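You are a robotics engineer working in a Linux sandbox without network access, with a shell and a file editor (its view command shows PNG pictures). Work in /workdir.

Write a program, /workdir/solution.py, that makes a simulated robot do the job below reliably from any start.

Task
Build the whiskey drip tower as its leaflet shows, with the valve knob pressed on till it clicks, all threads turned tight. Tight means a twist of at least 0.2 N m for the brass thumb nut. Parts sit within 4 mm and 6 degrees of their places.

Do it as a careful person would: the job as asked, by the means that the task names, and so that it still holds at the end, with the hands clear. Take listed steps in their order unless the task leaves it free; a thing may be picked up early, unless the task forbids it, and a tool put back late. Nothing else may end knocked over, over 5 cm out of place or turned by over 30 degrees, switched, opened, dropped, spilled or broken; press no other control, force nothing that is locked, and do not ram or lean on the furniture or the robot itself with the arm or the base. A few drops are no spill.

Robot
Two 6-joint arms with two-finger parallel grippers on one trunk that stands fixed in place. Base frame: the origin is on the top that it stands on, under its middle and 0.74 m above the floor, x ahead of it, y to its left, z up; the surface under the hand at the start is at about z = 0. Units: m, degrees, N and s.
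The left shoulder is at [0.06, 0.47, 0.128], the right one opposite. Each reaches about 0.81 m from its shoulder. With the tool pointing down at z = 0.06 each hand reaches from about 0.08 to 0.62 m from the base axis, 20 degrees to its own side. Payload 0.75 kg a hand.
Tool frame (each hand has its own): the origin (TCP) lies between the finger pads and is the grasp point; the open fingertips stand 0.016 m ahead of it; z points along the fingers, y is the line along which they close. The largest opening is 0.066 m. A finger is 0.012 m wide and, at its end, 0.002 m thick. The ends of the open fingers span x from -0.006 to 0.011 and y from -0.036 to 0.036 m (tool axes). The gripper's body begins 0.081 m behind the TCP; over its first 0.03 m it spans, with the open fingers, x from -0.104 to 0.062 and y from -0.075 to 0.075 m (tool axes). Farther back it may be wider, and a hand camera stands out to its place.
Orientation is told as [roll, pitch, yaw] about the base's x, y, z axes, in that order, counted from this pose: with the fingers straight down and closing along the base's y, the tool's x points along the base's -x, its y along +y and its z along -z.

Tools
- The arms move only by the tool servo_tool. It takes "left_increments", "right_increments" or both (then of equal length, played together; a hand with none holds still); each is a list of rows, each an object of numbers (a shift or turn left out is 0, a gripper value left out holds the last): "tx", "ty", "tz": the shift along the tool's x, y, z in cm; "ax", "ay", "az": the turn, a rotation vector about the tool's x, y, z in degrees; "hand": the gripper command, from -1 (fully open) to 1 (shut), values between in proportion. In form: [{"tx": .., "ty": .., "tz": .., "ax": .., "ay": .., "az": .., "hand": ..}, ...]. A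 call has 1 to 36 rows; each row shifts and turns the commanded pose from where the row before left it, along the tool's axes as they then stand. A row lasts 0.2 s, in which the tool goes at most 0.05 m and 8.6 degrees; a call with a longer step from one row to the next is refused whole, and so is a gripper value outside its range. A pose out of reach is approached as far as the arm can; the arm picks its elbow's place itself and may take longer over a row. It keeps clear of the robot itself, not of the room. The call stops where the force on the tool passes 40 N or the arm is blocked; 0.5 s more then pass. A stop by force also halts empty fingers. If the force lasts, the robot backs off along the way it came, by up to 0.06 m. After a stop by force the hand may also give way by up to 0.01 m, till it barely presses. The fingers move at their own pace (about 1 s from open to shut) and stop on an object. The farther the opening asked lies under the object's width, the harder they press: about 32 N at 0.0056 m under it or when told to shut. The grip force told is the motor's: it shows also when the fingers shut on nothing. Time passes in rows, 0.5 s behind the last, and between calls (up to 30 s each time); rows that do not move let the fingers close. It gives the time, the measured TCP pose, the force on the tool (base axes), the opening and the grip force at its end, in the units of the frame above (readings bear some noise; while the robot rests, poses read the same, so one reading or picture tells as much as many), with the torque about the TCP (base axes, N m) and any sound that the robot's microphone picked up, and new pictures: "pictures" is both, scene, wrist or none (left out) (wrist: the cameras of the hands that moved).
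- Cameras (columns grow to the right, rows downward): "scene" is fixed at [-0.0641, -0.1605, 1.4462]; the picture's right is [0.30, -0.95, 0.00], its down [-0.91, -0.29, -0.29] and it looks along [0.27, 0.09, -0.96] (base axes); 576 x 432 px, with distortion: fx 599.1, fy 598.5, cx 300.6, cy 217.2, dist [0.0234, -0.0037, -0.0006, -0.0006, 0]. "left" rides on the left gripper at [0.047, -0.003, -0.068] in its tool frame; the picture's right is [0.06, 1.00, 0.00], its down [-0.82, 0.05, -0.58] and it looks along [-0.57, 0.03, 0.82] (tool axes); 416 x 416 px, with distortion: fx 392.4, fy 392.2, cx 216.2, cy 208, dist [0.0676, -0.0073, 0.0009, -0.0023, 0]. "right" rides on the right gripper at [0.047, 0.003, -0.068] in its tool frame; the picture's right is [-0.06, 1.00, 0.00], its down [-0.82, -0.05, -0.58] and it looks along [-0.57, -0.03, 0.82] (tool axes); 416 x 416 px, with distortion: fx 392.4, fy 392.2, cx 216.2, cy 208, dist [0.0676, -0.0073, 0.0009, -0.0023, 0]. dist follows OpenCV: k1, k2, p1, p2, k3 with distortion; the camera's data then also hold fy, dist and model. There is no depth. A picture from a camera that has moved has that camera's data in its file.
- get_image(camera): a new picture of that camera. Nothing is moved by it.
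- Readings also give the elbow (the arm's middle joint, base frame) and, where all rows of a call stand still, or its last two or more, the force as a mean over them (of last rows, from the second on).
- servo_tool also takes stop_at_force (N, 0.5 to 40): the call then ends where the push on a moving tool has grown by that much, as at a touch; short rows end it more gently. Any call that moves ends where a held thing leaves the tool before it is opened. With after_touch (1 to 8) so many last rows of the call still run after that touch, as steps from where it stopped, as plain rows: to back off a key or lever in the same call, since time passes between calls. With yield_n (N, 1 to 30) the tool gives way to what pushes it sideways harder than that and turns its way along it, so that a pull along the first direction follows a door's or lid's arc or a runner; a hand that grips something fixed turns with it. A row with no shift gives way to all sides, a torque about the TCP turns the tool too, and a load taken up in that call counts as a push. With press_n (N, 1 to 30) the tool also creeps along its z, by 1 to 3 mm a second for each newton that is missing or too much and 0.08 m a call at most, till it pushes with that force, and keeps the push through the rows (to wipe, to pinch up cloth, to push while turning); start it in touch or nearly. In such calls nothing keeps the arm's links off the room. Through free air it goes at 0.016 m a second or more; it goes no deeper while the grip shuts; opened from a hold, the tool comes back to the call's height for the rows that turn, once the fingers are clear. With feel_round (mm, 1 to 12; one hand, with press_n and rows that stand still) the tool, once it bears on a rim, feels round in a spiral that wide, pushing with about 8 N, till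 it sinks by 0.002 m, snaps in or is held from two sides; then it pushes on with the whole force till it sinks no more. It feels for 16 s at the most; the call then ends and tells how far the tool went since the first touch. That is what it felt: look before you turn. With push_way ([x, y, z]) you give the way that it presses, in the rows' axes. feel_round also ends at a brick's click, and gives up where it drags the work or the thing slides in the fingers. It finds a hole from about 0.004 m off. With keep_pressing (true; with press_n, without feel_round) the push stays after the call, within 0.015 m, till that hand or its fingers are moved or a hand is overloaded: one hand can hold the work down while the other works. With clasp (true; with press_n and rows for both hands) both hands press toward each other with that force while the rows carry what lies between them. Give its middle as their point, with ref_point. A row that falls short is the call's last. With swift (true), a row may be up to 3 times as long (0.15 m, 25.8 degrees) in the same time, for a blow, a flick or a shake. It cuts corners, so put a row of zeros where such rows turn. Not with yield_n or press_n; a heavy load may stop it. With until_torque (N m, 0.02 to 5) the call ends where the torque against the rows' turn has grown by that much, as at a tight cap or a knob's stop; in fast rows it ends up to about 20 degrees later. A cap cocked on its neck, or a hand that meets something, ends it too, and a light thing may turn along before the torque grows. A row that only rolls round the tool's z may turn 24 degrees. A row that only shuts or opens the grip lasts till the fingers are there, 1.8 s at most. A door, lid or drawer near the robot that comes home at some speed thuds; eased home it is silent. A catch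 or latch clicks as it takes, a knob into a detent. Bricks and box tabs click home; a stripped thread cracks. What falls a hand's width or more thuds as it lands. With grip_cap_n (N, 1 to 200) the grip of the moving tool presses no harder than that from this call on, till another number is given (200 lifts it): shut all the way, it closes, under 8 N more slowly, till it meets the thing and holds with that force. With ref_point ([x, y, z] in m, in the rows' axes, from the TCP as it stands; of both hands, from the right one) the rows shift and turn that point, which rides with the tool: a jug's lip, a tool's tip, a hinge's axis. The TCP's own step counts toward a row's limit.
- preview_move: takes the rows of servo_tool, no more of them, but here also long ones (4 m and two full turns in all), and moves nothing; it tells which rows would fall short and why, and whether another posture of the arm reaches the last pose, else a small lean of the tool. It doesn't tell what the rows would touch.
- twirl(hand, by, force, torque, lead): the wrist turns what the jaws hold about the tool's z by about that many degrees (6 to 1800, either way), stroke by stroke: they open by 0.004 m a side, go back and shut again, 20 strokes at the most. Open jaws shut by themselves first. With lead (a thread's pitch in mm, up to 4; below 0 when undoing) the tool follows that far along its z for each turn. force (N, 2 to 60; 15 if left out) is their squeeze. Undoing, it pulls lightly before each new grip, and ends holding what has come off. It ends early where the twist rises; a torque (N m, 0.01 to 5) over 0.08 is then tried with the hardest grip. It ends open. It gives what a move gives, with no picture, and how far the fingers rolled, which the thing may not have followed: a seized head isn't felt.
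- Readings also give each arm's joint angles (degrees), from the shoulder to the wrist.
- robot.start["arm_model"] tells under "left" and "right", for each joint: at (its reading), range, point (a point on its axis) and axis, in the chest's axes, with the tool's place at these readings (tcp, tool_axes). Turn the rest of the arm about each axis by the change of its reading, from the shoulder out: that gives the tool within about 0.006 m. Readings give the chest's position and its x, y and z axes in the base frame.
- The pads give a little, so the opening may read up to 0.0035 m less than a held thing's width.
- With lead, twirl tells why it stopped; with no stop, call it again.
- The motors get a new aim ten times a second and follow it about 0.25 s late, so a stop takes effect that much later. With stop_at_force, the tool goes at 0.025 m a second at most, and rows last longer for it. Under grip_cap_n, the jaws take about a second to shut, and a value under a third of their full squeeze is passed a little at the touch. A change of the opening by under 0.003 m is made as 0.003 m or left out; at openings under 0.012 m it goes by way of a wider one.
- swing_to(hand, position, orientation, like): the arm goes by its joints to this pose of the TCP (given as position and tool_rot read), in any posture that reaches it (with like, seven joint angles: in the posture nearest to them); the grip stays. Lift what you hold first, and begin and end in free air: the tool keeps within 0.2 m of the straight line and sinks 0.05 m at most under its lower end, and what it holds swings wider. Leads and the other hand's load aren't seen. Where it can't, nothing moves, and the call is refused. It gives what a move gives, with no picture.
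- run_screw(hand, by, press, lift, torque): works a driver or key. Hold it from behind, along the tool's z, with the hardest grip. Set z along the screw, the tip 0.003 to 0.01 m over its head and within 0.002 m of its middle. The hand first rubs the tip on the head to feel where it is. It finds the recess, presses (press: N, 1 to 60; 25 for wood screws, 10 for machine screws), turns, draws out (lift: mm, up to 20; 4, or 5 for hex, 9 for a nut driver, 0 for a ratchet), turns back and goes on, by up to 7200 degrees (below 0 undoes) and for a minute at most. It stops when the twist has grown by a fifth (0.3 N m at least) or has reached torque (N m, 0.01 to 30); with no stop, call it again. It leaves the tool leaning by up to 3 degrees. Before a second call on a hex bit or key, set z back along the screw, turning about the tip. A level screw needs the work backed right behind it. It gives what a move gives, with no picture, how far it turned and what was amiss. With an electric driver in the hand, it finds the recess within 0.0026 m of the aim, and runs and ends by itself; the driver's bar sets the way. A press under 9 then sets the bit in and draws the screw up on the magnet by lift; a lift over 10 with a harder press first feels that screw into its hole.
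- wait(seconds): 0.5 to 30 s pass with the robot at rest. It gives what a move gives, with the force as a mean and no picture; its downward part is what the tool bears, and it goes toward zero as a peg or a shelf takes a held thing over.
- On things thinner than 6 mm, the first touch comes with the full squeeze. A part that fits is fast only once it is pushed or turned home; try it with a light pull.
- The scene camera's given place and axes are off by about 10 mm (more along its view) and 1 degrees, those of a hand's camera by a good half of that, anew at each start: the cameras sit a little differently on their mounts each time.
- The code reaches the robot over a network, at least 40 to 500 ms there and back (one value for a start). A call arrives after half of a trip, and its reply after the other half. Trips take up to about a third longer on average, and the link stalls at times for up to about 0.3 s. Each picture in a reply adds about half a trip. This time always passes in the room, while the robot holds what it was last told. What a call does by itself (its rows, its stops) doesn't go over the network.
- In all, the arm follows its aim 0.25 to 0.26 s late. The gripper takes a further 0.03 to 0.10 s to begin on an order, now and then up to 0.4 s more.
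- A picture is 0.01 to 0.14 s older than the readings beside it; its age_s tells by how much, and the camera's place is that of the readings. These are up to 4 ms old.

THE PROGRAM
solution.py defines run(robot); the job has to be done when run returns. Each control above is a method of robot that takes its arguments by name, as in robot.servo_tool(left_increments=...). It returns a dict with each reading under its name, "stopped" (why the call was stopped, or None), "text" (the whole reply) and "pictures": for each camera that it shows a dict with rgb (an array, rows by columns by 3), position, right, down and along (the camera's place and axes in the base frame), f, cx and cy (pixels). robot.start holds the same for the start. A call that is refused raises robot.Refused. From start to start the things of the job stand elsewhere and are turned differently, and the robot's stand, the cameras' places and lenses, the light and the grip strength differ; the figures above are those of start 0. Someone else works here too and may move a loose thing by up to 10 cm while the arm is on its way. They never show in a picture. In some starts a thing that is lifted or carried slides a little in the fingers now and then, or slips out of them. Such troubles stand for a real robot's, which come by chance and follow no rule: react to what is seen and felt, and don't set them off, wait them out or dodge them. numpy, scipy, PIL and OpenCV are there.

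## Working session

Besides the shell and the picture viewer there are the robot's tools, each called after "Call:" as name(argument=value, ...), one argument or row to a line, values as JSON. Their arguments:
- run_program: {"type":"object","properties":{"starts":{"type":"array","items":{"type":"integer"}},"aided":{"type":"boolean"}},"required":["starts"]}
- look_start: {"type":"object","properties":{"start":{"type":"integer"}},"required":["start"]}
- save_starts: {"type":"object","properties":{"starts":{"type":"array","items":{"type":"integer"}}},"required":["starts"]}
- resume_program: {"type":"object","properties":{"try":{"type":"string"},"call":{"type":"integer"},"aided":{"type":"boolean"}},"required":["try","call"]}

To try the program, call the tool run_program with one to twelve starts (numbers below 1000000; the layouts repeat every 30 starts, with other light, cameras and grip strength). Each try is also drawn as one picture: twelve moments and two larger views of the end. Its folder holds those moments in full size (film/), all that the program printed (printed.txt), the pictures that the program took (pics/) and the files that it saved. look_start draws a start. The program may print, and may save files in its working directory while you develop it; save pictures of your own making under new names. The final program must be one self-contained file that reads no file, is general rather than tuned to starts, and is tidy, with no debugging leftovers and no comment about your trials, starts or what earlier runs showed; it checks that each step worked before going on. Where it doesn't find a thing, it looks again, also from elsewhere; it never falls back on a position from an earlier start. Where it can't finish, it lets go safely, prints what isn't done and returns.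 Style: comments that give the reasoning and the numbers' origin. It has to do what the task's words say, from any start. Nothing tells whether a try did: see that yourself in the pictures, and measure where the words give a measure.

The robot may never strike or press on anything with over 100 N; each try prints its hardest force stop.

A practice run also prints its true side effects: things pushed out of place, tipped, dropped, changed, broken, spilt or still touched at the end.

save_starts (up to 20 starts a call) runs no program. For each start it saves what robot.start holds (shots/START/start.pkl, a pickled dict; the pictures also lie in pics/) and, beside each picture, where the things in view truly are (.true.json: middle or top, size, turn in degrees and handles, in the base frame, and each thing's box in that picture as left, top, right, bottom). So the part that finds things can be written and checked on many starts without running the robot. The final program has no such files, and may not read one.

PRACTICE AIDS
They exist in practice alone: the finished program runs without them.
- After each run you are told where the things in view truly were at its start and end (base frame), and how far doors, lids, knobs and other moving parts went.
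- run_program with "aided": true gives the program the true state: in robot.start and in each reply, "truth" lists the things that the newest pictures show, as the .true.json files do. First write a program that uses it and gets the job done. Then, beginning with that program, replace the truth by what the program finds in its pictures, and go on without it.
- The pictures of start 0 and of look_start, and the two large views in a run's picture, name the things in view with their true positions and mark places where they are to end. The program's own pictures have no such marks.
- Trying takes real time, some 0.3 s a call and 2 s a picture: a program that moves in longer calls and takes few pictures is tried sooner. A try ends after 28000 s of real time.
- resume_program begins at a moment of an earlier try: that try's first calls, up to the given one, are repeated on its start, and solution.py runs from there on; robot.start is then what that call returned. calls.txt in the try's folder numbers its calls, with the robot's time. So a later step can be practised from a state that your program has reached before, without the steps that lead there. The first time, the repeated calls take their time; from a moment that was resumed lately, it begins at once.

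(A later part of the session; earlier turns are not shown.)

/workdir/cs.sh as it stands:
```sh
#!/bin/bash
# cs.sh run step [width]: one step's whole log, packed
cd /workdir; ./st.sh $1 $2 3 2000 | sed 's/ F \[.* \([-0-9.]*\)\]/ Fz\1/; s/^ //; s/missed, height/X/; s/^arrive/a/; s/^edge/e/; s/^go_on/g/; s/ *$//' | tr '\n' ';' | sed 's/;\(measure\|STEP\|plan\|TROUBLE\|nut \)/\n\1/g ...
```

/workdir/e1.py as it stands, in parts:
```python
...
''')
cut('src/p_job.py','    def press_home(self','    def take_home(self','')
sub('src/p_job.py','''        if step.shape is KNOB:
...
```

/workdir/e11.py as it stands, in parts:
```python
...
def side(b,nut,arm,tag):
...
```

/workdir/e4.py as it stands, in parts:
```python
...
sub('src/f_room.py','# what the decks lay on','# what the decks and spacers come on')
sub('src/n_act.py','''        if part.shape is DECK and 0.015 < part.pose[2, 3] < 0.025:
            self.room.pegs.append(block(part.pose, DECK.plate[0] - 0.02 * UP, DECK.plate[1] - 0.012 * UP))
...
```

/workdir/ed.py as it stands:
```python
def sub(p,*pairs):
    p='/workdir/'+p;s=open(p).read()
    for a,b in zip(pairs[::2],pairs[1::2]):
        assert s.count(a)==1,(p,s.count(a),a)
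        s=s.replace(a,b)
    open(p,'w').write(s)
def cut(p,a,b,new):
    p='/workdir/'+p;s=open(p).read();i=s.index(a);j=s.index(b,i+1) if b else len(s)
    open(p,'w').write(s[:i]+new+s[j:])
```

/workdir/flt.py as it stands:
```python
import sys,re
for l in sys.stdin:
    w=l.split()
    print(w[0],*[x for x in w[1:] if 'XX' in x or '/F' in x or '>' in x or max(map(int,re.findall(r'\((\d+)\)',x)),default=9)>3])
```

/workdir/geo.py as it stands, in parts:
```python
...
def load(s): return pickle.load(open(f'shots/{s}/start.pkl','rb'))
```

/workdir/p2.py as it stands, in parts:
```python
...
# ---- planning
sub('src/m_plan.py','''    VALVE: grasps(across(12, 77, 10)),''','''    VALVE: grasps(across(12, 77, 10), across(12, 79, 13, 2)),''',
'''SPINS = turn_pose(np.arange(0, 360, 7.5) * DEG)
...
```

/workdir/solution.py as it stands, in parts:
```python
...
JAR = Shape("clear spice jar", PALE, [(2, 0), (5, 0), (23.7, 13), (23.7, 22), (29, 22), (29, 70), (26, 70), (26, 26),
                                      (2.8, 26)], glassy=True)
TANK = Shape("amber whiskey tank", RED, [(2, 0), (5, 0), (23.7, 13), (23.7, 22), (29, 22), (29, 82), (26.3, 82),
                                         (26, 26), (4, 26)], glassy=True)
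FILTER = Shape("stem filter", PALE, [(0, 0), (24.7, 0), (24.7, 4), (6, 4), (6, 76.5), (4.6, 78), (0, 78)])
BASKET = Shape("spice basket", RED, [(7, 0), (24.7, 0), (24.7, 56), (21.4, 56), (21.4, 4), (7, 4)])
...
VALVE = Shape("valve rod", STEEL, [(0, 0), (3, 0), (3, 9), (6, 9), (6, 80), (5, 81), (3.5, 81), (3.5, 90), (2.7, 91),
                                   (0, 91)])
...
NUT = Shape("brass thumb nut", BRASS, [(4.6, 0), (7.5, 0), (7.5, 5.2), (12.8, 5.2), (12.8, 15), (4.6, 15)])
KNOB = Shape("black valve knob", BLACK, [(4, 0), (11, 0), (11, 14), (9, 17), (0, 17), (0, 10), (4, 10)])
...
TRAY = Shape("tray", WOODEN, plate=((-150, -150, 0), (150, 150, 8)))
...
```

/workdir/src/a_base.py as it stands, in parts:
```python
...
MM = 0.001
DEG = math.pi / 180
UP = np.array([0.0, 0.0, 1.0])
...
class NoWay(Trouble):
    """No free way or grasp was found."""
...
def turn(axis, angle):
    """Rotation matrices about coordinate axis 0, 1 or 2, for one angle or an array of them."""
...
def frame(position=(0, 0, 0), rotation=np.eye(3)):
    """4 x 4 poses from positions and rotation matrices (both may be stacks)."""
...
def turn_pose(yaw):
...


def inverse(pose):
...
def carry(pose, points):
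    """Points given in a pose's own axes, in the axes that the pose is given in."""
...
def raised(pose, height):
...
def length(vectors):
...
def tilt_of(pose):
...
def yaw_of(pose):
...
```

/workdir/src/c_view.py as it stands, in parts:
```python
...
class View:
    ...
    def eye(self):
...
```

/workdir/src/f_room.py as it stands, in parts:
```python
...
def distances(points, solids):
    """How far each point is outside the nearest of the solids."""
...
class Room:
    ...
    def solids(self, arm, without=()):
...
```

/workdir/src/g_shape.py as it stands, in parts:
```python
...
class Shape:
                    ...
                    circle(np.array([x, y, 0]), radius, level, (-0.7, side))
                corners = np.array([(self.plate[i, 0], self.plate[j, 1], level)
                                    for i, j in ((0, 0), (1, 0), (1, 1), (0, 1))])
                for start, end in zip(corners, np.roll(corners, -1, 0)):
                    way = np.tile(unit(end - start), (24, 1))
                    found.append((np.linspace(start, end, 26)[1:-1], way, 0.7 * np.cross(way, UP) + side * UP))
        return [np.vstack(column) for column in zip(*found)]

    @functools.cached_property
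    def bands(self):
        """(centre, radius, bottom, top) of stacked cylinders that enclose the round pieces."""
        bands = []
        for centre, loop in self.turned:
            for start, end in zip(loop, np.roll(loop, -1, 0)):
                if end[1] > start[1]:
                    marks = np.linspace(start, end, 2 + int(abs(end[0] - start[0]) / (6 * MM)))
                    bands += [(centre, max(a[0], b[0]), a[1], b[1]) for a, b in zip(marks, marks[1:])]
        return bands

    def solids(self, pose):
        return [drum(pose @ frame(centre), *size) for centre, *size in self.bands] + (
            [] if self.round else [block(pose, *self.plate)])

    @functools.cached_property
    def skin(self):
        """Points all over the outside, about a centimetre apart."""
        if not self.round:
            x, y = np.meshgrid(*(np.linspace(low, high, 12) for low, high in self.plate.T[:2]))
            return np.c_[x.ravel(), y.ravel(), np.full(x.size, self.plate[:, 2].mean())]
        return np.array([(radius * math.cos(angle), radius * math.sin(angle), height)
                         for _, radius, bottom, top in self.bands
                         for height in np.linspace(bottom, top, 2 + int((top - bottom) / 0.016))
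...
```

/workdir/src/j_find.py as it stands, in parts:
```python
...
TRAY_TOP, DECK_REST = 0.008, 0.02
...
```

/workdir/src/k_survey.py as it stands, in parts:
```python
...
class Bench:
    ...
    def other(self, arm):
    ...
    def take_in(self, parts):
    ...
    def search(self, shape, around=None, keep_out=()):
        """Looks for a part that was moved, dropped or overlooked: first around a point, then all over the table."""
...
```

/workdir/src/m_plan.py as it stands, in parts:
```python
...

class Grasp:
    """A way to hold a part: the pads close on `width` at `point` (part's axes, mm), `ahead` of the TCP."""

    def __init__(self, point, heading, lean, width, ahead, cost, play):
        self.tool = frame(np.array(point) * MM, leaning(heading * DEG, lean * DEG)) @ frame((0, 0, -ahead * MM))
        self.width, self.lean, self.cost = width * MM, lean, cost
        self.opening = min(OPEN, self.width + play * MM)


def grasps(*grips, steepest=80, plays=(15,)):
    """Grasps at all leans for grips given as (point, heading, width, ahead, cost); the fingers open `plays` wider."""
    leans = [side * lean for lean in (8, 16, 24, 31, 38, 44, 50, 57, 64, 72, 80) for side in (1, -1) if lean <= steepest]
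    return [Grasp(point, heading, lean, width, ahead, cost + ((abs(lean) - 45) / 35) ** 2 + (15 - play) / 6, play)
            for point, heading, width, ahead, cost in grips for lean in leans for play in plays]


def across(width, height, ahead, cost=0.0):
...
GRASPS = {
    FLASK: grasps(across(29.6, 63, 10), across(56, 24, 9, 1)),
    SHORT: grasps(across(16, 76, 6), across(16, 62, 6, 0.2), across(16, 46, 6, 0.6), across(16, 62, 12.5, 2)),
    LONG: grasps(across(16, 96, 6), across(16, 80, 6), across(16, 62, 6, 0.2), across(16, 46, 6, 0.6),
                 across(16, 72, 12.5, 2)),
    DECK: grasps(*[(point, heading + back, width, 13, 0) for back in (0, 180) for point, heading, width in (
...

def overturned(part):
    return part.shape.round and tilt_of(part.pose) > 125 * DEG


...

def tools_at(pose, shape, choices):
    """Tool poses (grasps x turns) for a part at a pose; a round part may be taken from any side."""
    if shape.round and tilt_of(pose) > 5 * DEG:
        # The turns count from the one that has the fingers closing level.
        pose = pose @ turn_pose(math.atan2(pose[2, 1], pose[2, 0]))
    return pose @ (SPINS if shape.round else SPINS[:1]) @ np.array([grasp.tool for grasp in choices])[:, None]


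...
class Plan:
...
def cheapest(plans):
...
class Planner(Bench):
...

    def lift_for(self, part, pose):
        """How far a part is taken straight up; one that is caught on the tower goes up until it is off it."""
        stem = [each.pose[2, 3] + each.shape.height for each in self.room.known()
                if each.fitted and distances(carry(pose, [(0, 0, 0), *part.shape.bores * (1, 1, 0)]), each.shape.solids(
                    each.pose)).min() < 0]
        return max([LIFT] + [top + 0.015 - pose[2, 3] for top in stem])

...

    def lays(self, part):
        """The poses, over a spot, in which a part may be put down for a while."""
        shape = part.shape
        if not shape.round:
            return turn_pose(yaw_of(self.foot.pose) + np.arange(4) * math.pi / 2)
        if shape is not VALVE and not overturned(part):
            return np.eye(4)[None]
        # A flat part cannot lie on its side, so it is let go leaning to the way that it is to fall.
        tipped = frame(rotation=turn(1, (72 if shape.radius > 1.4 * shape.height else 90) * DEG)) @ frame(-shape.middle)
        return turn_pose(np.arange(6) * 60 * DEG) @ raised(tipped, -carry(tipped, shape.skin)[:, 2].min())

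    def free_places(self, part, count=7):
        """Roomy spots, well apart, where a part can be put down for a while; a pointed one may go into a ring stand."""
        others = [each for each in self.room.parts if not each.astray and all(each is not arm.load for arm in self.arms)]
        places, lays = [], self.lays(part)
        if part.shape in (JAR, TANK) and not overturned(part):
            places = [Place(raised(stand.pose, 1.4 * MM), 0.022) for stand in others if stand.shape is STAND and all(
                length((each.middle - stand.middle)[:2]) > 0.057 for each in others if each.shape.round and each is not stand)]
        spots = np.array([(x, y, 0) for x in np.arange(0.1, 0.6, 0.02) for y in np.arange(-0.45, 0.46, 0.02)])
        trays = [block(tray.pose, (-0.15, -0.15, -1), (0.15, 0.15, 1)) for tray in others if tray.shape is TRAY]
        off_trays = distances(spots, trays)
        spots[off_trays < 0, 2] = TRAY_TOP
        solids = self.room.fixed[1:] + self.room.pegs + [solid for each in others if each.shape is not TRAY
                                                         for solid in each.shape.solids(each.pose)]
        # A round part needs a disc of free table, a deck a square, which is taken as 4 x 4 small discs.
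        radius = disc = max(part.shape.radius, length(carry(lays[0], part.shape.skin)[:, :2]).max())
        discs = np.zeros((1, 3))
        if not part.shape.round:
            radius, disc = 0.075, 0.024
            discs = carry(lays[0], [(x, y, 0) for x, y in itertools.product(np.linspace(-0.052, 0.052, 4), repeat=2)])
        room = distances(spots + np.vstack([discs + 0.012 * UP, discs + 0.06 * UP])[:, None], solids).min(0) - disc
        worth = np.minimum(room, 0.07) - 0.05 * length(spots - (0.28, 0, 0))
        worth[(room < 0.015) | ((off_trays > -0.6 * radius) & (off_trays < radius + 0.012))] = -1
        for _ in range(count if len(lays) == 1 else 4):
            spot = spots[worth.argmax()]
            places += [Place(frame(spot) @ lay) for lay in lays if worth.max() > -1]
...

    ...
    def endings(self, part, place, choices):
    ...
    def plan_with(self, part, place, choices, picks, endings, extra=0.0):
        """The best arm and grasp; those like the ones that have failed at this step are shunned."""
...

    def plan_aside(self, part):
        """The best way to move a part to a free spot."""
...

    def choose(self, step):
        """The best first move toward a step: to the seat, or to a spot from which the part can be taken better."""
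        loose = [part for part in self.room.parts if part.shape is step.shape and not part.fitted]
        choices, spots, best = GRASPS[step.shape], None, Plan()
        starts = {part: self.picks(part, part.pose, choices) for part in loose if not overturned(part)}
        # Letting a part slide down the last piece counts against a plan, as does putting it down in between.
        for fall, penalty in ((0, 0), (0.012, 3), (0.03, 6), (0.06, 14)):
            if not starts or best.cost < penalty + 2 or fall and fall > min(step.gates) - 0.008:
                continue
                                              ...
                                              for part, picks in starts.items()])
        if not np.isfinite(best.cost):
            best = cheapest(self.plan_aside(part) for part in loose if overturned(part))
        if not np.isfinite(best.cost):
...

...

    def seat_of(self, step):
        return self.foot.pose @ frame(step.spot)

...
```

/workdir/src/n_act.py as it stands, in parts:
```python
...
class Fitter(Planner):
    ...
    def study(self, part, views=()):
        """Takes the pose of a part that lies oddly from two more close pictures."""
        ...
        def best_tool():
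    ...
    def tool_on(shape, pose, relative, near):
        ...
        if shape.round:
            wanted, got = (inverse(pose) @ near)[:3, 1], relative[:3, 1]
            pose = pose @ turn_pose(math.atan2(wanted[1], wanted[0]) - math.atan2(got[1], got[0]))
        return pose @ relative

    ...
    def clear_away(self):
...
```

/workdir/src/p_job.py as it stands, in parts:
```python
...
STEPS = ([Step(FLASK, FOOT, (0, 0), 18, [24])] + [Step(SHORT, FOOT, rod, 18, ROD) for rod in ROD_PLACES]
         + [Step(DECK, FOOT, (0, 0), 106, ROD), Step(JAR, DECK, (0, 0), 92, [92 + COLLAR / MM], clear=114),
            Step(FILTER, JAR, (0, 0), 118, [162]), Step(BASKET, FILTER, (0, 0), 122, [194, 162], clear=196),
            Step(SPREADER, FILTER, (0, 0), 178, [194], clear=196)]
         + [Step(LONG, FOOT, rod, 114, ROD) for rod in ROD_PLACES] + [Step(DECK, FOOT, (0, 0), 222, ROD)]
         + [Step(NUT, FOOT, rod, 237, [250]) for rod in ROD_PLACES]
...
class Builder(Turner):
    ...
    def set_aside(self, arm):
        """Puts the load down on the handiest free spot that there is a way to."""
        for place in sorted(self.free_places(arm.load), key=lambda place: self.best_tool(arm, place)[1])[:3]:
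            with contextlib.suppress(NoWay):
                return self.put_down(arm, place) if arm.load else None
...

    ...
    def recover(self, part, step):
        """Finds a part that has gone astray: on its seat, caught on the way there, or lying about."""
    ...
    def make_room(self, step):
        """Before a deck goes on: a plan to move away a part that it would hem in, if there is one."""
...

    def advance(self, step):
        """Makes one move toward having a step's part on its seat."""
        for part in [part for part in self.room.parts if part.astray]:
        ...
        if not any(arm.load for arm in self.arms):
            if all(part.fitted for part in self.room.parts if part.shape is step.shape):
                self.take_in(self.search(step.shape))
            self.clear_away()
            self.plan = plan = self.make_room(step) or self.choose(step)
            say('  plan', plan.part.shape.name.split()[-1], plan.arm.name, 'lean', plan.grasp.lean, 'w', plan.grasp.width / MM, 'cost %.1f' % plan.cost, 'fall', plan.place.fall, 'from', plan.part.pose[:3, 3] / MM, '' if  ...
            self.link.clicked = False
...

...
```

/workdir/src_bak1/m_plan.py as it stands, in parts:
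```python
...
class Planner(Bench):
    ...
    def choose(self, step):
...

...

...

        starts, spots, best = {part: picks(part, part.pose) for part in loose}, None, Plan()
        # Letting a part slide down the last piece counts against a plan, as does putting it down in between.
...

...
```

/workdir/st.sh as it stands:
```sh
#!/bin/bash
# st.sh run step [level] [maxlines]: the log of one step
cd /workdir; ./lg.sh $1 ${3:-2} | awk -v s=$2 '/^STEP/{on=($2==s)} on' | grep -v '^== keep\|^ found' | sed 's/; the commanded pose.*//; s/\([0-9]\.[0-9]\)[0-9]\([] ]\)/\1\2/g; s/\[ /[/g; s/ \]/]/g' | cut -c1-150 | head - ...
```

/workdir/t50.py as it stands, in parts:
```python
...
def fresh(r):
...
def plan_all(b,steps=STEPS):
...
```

```bash
cd /workdir && cat > e5.py <<'EOF'
from ed import *
sub('src/m_plan.py','''    leans = [side * lean for lean in (8, 16, 24, 31, 38, 44, 50, 57, 64, 72, 80) for side in (1, -1) if lean <= steepest]
''','''    leans = [side * lean for lean in LEANS for side in (1, -1) if lean <= steepest]
''','''class Grasp:
''','''LEANS = (8, 16, 24, 31, 38, 44, 50, 57, 64, 72, 80, 90)     # degrees between the fingers and a part's axis


class Grasp:
''')
cut('src/m_plan.py','def overturned','def tools_at','''@functools.cache
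def makeshift_grasps(shape):
    """Ways to take a part that has tipped over, only to lay it on its side in the open: by its widest piece from
    its lower end, or a short one from end to end."""
    _, radius, bottom, top = max(shape.bands, key=lambda band: (band[1], band[3] - band[2]))
    height = max((shape.height - (bottom + top) / 2) / MM, 10.5)
    choices = grasps(across(2 * radius / MM, height, 10.5), steepest=90, plays=(15, 8))
    for grasp in choices:
        grasp.tool = frame(2 * shape.middle, turn(0, math.pi)) @ grasp.tool
    for lean, play in itertools.product((90, -90), (15, 8)) if shape in STUBBY else ():
        choices.append(Grasp(shape.middle / MM, 0, lean, shape.height / MM, 11, 2 + (15 - play) / 6, play))
        choices[-1].tool = choices[-1].tool @ turn_pose(math.pi / 2)
    return choices


''')
cut('src/m_plan.py','    def lays(self','        # A flat part cannot','''    def lays(self, shape, on_side):
        """The poses, over a spot, in which a part may be put down for a while."""
        if not shape.round:
            return turn_pose(yaw_of(self.foot.pose) + np.arange(4) * math.pi / 2)
        if shape is not VALVE and not on_side:
            return np.eye(4)[None]
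''')
sub('src/m_plan.py','def free_places(self, part, count=7):','def free_places(self, part, on_side=False):','self.lays(part)','self.lays(part.shape, on_side)',
'if part.shape in (JAR, TANK) and not overturned(part):','if part.shape in (JAR, TANK) and not on_side:','range(count if len(lays)','range(7 if len(lays)',
'for part in loose if not overturned(part)}','for part in loose}','''            if not starts or best.cost <''','''            if best.cost <''')
cut('src/m_plan.py','    def plan_aside','    def choose','''    def plan_aside(self, part, on_side=False):
        """The best way to move a part to a free spot; only one that has tipped over is ever laid on its side."""
        if on_side and not (part.shape.round and tilt_of(part.pose) > 25 * DEG):
            return Plan()
        choices = makeshift_grasps(part.shape) if on_side else GRASPS[part.shape]
        picks = self.picks(part, part.pose, choices)
        return cheapest(self.plan_with(part, spot, choices, picks, self.endings(part, spot, choices), 5 * on_side)
                        for spot in self.free_places(part, on_side))

    def ease_of(self, part, without=None):
        """The cost of the best grasp on a part as it lies, or as it would lie without another part."""
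        choices, parts = GRASPS[part.shape], self.room.parts
        self.room.parts = [each for each in parts if each is not without]
        costs = np.array(list(self.picks(part, part.pose, choices).values())) + [grasp.cost for grasp in choices]
        self.room.parts = parts
        return costs.min()

''')
cut('src/m_plan.py','''        if not np.isfinite(best.cost):
            best = cheapest(self.plan_aside''','    def seat_of','''        if best.cost > 8:
            best = cheapest([best] + [self.plan_aside(part, on_side=True) for part in loose])
        if not np.isfinite(best.cost):
            best = cheapest(self.plan_aside(other) for part in loose for other in self.room.parts
                            if other.shape in GRASPS and not other.fitted and 0 < length(other.middle - part.middle) < 0.13
                            and self.ease_of(part, other) < self.ease_of(part) - 3)
        if not np.isfinite(best.cost):
            # Perhaps the parts do not lie as was thought, so they are to be looked for again.
            for part in loose:
                part.astray = True
            raise NoWay("no grasp suits the %s" % step.shape.name)
        return best

    def hemmed_in(self, part, steps):
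        """A plan to move a part away, if it would be hard to take once the given steps are done."""
        self.room.unseen = [solid for step in steps for solid in step.shape.solids(self.seat_of(step))]
        later = self.ease_of(part)
        self.room.unseen = []
        plan = cheapest(self.plan_aside(part, on_side) for on_side in (False, True) if later > 7)
        return plan if plan.cost < later - 2 else None

''')
sub('src/n_act.py','''            wanted, got = (inverse(pose) @ near)[:3, 1], relative[:3, 1]
            pose = pose @ turn_pose(math.atan2(wanted[1], wanted[0]) - math.atan2(got[1], got[0]))
''','''            rest = inverse(pose) @ near @ inverse(relative)
            pose = pose @ turn_pose(math.atan2(rest[1, 0] - rest[0, 1], rest[0, 0] + rest[1, 1]))
''')
sub('src/p_job.py','''        for place in sorted(self.free_places(arm.load), key=lambda place: self.best_tool(arm, place)[1])[:3]:
''','''        places = self.free_places(arm.load, on_side=arm.grasp not in GRASPS[arm.load.shape])
        for place in sorted(places, key=lambda place: self.best_tool(arm, place)[1])[:3]:
''')
EOF
PYTHONPATH=. python3 e5.py; grep -n "overturned\|grasps_for" src/*.py | cut -c1-140; export OMP_NUM_THREADS=1 OPENBLAS_NUM_THREADS=1; time python3 t50.py 046_115 | python3 flt.py
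```

```text
src/j_find.py:169:    """Looks for the shapes on the tiles, clear of the known parts: upright first, then leaning, lying or overturned."""
046_start115 deck:[knob]r-90(8)>l44(1)
real	0m38.308s
user	0m37.494s
sys	0m0.754s
```

```bash
cd /workdir && cat > e6.py <<'EOF'
from ed import *
sub('src/m_plan.py','''            best = cheapest([best] + [self.plan_aside(part, on_side=True) for part in loose])
''','''            best = cheapest([best] + [self.plan_aside(part, on_side=True) for part in loose if self.ease_of(part) > 7])
''','''            # Perhaps the parts do not lie as was thought, so they are to be looked for again.
            for part in loose:
                part.astray = True
''','','''        loose = [part for part in self.room.parts if part.shape is step.shape and not part.fitted]
        choices, spots, best = GRASPS[step.shape], None, Plan()
''','''        loose, choices, spots, best = self.loose(step.shape), GRASPS[step.shape], None, Plan()
''','''    def lift_for(self''','''    def loose(self, shape):
        return [part for part in self.room.parts if part.shape is shape and not part.fitted]

    def lift_for(self''')
sub('src/p_job.py','''            if all(part.fitted for part in self.room.parts if part.shape is step.shape):
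                self.take_in(self.search(step.shape))
            self.clear_away()
            self.plan = plan = self.make_room(step) or self.choose(step)
''','''            self.plan = plan = self.decide(step)
''','''    def advance(self, step):
''','''    def decide(self, step):
        """The next move. If there is none, the parts may not lie as was thought, or one may still be elsewhere."""
        for studied in (False, True) if self.loose(step.shape) else ():
            for part in self.loose(step.shape) if studied else ():
                self.study(part)
                if part.astray:
                    self.recover(part, step)
            self.clear_away()
            with contextlib.suppress(NoWay):
                return self.make_room(step) or self.choose(step)
        self.take_in(self.search(step.shape))
        return self.choose(step)

    def advance(self, step):
''')
EOF
PYTHONPATH=. python3 e6.py; cat > t51.py <<'EOF'
from t50 import *
rng=np.random.default_rng(int(sys.argv[1]));T=time.time();st=collections.Counter()
R=[f[6:-4] for f in glob.glob('cache/*.pkl')]
while time.time()-T<float(sys.argv[2]):
    r=rng.choice(R);b=fresh(r);k=int(rng.choice([0,2,5,6,7,8,10,13,14,15,15,16,17,18,19,19]));step=STEPS[k];sh=step.shape
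    if not b.loose(sh) or r=='041_start105': continue
    for s in STEPS[:k]: p=b.loose(s.shape)[0];p.pose=b.seat_of(s);p.fitted=True
    L=b.loose(sh);p=L[0]
    for q in L: b.room.parts.remove(q)
    S=b.room.solids(b.arms[0]);trays=[s for t in b.room.parts if t.shape is TRAY for s in TRAY.solids(t.pose)];tilt=rng.choice([90,90,180]) if sh in(NUT,KNOB,BASKET) else 180 if sh in STUBBY else 104 if sh is FILTER else 90
    Rm=frame(rotation=turn(2,rng.uniform(0,7))@turn(1,tilt*DEG))@frame(-sh.middle);Rm=raised(Rm,-carry(Rm,sh.skin)[:,2].min())
    def at(c):
        z=TRAY_TOP if distances(np.array([[*c,.004]]),trays)[0]<0 else 0;P=frame((*c,z))@Rm;return P,distances(carry(raised(P,1*MM),sh.skin),S).min()>0
    for _ in range(50):
        u=rng.uniform(0,.6);c=(p.middle*(1-u)+u*b.foot.middle)[:2]+rng.normal(size=2)*.04
        if at(c)[1]: break
    else: continue
    d=np.cross(Rm[:3,2],UP)[:2]*rng.choice([-1,1])*(tilt==90)
    for _ in range(int(rng.uniform(0,120))):
        if at(c+d*MM)[1]: c=c+d*MM
    p.pose=at(c)[0];b.room.parts.append(p);rel=carry(inverse(b.foot.pose),p.middle);t=time.time();o=plan_all(b,[step]);st[sh.name.split()[-1],'XX' in o]+=1
    if 'XX' in o or o.count('>')>2: print(r,k,tilt,o,'rel foot',(rel[:2]/MM).round(),'axis',p.pose[:2,2],'%.0fs'%(time.time()-t),flush=True)
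print(sorted(st.items()))
EOF
export OMP_NUM_THREADS=1 OPENBLAS_NUM_THREADS=1; (python3 t51.py 1 400 & python3 t51.py 2 400; wait) 2>&1 | cut -c1-600
```

```text
046_start124 10 90  spac:XX[211.86.8.]t90 rel foot [-101.  -58.] axis [0. 0.] 25s
[(('basket', False), 1), (('filter', False), 3), (('flask', False), 1), (('jar', False), 3), (('knob', False), 7), (('nut', False), 12), (('rod', False), 3), (('spacer', False), 6), (('spreader', False), 5), (('tank', False), 2)]
[(('basket', False), 1), (('filter', False), 1), (('flask', False), 4), (('jar', False), 4), (('knob', False), 4), (('lid', False), 2), (('nut', False), 9), (('rod', False), 4), (('spacer', False), 4), (('spacer', True), 1), (('spreader', False), 1), (('tank', False), 1)]
```

```bash
cd /workdir && cat > nt.sh <<'EOF'
for d in runs/$1*; do awk -v n=$(basename $d) '/^STEP/{s=$2; o=""; k=0; t=$NF} /   nut /{g=$0; sub(/.*gap /,"",g); sub(/ .*/,"",g); k++} /swing/{o=""} /feel/{o=o" "substr($3,length($3)-1)} / back /{if(o)o=o" |"} /keep done1[345]/{print substr(n,10),s,"strokes",k,"gap",g,substr(o,length(o)-44)}' $d/log.txt; done
EOF
bash nt.sh 046; ./cs.sh 046_start117 11 210 | head -12; ./cs.sh 046_start118 0 250 | head -6
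```

```text
114 13 strokes 27 gap 0.4 1 01 03 00 02 05 06 12 12 14 19 19 | 27 27 27
114 14 strokes 21 gap 0.3 7 01 00 03 06 10 08 08 07 15 | 17 18 28 27 30
114 15 strokes 21 gap 0.3 2 03 05 00 04 03 07 03 10 16 | 16 17 26 27 31
115 13 strokes 29 gap -0.6  07 14 12 12 16 11 14 17 16 18 16 16 23 25 30
115 14 strokes 21 gap 0.3 5 07 03 07 08 04 10 10 12 20 19 21 29 | 30 28
115 15 strokes 21 gap 0.2 1 00 04 00 06 02 02 02 12 18 18 21 | 30 36 45
116 13 strokes 23 gap 0.6  01 01 01 13 10 10 12 12 15 12 19 16 25 24 31
116 14 strokes 21 gap 0.5 3 04 00 01 09 04 04 13 09 14 12 22 25 | 25 29
116 15 strokes 21 gap -0.0 5 04 03 06 05 05 09 11 11 | 10 15 15 24 31 36
117 13 strokes 29 gap 0.8 6 19 18 16 | 22 20 18 21 10 11 15 20 18 25 24
117 14 strokes 21 gap 0.4 0 02 01 04 05 07 13 06 12 | 14 16 19 26 31 31
118 13 strokes 21 gap -0.2 2 00 08 06 09 09 08 13 16 17 | 09 18 22 30 36
118 14 strokes 20 gap 0.3  03 03 10 11 10 12 09 11 11 14 15 14 25 24 25
119 13 strokes 25 gap 0.9 6 06 07 09 15 12 12 16 15 18 | 19 21 24 29 25
119 14 strokes 21 gap 0.6 3 04 | 05 03 07 09 09 13 13 15 16 06 32 28 38
119 15 strokes 21 gap 0.2 4 01 03 07 03 03 02 03 05 10 13 14 | 24 25 27
123 13 strokes 23 gap 0.2  04 04 08 06 04 09 11 15 17 19 17 18 24 26 29
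123 14 strokes 21 gap 0.5 5 06 11 15 18 19 25 20 34 | 22 21 18 10 06 34
123 15 strokes 21 gap 0.0 0 04 05 05 08 | 13 11 14 10 15 18 18 26 27 30
124 13 strokes 22 gap 0.7 2 05 06 06 06 | 01 05 05 12 14 15 21 30 30 29
124 14 strokes 21 gap 0.6 2 03 04 03 00 05 06 10 07 | 08 15 19 23 26 31
134 13 strokes 21 gap 0.3 3 01 01 05 10 12 11 12 14 11 19 | 22 24 27 29
134 14 strokes 21 gap 0.4 6 04 07 05 10 06 08 10 08 13 19 | 23 22 27 27
134 15 strokes 21 gap -0.0 3 03 02 08 11 11 09 06 | 12 15 21 28 31 20 31
135 13 strokes 21 gap 0.0  05 01 08 09 08 11 14 08 20 20 | | | 31 32 35
135 14 strokes 22 gap 0.1 5 01 01 08 06 08 11 | 11 11 19 17 21 26 30 34
135 15 strokes 21 gap -0.4 9 03 02 04 01 02 01 07 05 12 19 | 20 23 29 32
136 13 strokes 26 gap 0.2  03 05 02 09 10 13 10 14 17 18 16 21 24 24 32
136 14 strokes 22 gap 0.8 5 06 05 06 12 | 19 17 28 17 30 | | | 12 14 27
136 15 strokes 21 gap 0.0 5 05 05 04 07 06 06 07 14 18 18 16 | 26 31 27
142 13 strokes 21 gap 0.3 1 04 06 03 02 07 06 12 11 12 13 | 21 23 24 29
142 14 strokes 21 gap 0.6 4 03 02 01 04 01 05 06 10 | 13 17 21 23 25 29
142 15 strokes 21 gap 0.5 2 01 05 02 02 07 08 04 10 13 14 21 | 32 33 25
STEP 11 long black spacer t=1484
plan spacer left lean 50 w 16.0 cost 0.6 fall 0 from [333.4 297.1 8.5];refit [1.2 -1.8 -1.2] z 7.2 tilt 0.1 score 0.8 0.8 #59;refit [-0.8 0.9 0.6] z 7.9 tilt 0.3 score 0.8 0.8 #60;a [-1.6 0.7 -0.0];a [0.7 0.2 -
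measure: load-entry [-1.5 0.2 12.3] tilt [1.4 -0.7] seat moved [-0.9 1.2 -0.1] scores 0.3 0.6 [-26, 60, 140] #63;in hand [0.2 0.5 0.5] [-0.3 -8.7 -0.8] score 0.4 0.6 2 #64;in hand [0.0 -0.1 0.3] [-0.0 0.0 -0.1]
measure: load-entry [-4.2 0.9 9.6] tilt [1.4 0.0] seat moved [0.2 0.3 0.0] scores 0.4 0.6 [-25, 60, 140] #66;in hand [-9.5 0.3 1.5] [0.1 -6.2 0.3] score 0.5 0.6 2 #67;in hand [-1.6 -0.6 -0.6] [-0.1 0.0 -0.1] sc
measure: load-entry [-4.8 1.8 9.4] tilt [1.4 0.6] seat moved [1.3 -0.9 0.1] scores 0.4 0.6 [-10, 60, 140] #69;in hand [2.4 -0.0 3.] [0.0 -8.2 0.0] score 0.4 0.6 2 #70
TROUBLE the long black spacer does not go on
STEP 11 long black spacer t=1632;tower [-0.3 0.2 0.] yaw 0.0 1934;in hand [-0.5 0.0 0.2] [0.0 0.1 0.0] score 0.5 0.5 0 #71;a [-0.0 -1.9 -10.5];a [-0.0 -0.1 -10.2];a [0.4 -0.7 -10.3];a [-1.0 -1.2 -10.5]
measure: load-entry [-4.1 2.7 21.1] tilt [1.4 1.7] seat moved [1.3 -0.8 -0.5] scores 0.5 0.5 [-4, 60, 140] #72;a [1.1 -0.0 -5.9];a [0.3 0.3 -3.1];a [-0.7 0.8 -3.0];a [0.1 -0.2 -3.0];g [-0.2 -1.0 -7.1] Fz20.8;ru

STEP 0 catch flask t=202
plan flask right lean -80 w 29.6 cost 1.7 fall 0 from [325.0 -264.3 8.6];refit [-0.5 1.1 -1.8] z 6.8 tilt 2.3 score 0.0 0.0 #1;MOVED
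TROUBLE no free way for the right arm
STEP 0 catch flask t=236;tower [-0.1 0.0 0.] yaw -0.0 2983
plan flask left lean -80 w 29.6 cost 1.7 fall 0 from [318.8 -181.4 7.6];refit [0.7 -1.9 -0.0] z 7.6 tilt 0.7 score 0.4 0.4 #2;refit [-0.2 -0.0 0.6] z 8.2 tilt 0.8 score 0.4 0.3 #3;a [0.5 -0.8 1.7];a [0.9 -0.2 -0.4];g [-0.2 0.2 0.4] Fz1.8;gripped 29.2
measure: load-entry [1.4 -0.5 13.8] tilt [-0.7 1.1] seat moved [0.3 -0.8 -0.7] scores 0.6 0.5 [1, 60, 140] #5;a [-0.0 -0.2 0.1];g [-0.3 0.3 -2.2] Fz2.1;press [-0.1 -0.3 -0.1] Fz6.9;lowered to 1.2;inspect [0. 0. 0.] tilt 0.0 score 0.0 #6;inspect [0.4 
```

```bash
cd /workdir && ./cs.sh 046_start117 11 700 | sed -n '2,3p;8,10p' | cut -c190-; cat pv.py; python3 pv.py 046_start117 500 0.5 61+62+63 64+66 67+72
```

```text
.7 -0.0];a [0.7 0.2 -0.4];g [0.3 0.3 1.3] Fz0.7;gripped 14.5 32.1 [-0.0 -0.2 -2.3];in hand [-0.8 -0.1 -0.9] [-0.4 -0.2 -0.5] score 0.3 0.3 0 #61;in hand [-1.7 0.2 0.4] [-0.2 -4.4 -0.3] score 0.5 0.5 2 #62;a [3.7 8.4 6.9];a [-3.9 -2.4 0.4];a [-2.6 -0.5 0.3];a [0. -1.5 -0.5]
 0.3] [-0.0 0.0 -0.1] score 0.4 0.4 0 #65;a [4.5 3.9 0.3];a [-3.5 -4.2 0.3];a [0.2 1.1 0.2]
 -1.0 -7.1] Fz20.8;rub [0.5 -0.8 7.3] Fz19.;e [0.6 -0.3 -2.3] Fz17.7;e [-0.2 -0.5 -2.4] Fz19.3;e [-1.6 -1.6 3.5] Fz16.9;e [-1.5 -1.1 3.4] Fz16.3;g [-1.6 -1.2 -6.8] Fz20.9;rub [3.4 -0.5 3.0] Fz18.6;g [4.5 1.1 9.6] Fz20.;g [1.5 0.6 2.7] Fz21.1;g [-1.7 0.0 0.8] Fz22.6;g [-4.2 -0.1 -5.6] Fz23.7;g [-3.1 -1.6 22.4] Fz10.3;g [-2.3 -0.9 22.8] Fz11.8;g [-1.5 -0.5 24.0] Fz9.3;press [-0.1 0. -0.3] Fz6.6;lowered to 0.5;inspect [0.1 -0.3 -1.7] tilt 1.5 score 0.8 #73;

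# pv.py run crop scale n...: rows of debug shots, cropped about their middles
import cv2,numpy as np,glob,sys
r=sorted(glob.glob('/workdir/runs/%s*'%sys.argv[1]))[-1]+'/dbg/';h=int(sys.argv[2])//2;s=float(sys.argv[3])
rows=[]
for n in sys.argv[4:]:
    row=[]
    for k in n.split('+'):
        im=cv2.imread(glob.glob(r+'%03d_*.jpg'%int(k))[0]);row+=[im[250-h:250+h,500*i+250-h:500*i+250+h] for i in range(im.shape[1]//500)]
    rows.append(cv2.resize(np.hstack(row),None,fx=s,fy=s,interpolation=cv2.INTER_CUBIC))
w=max(x.shape[1] for x in rows)
cv2.imwrite('/workdir/v/a.png',np.vstack([np.pad(x,((0,0),(0,w-x.shape[1]),(0,0))) for x in rows]))
```

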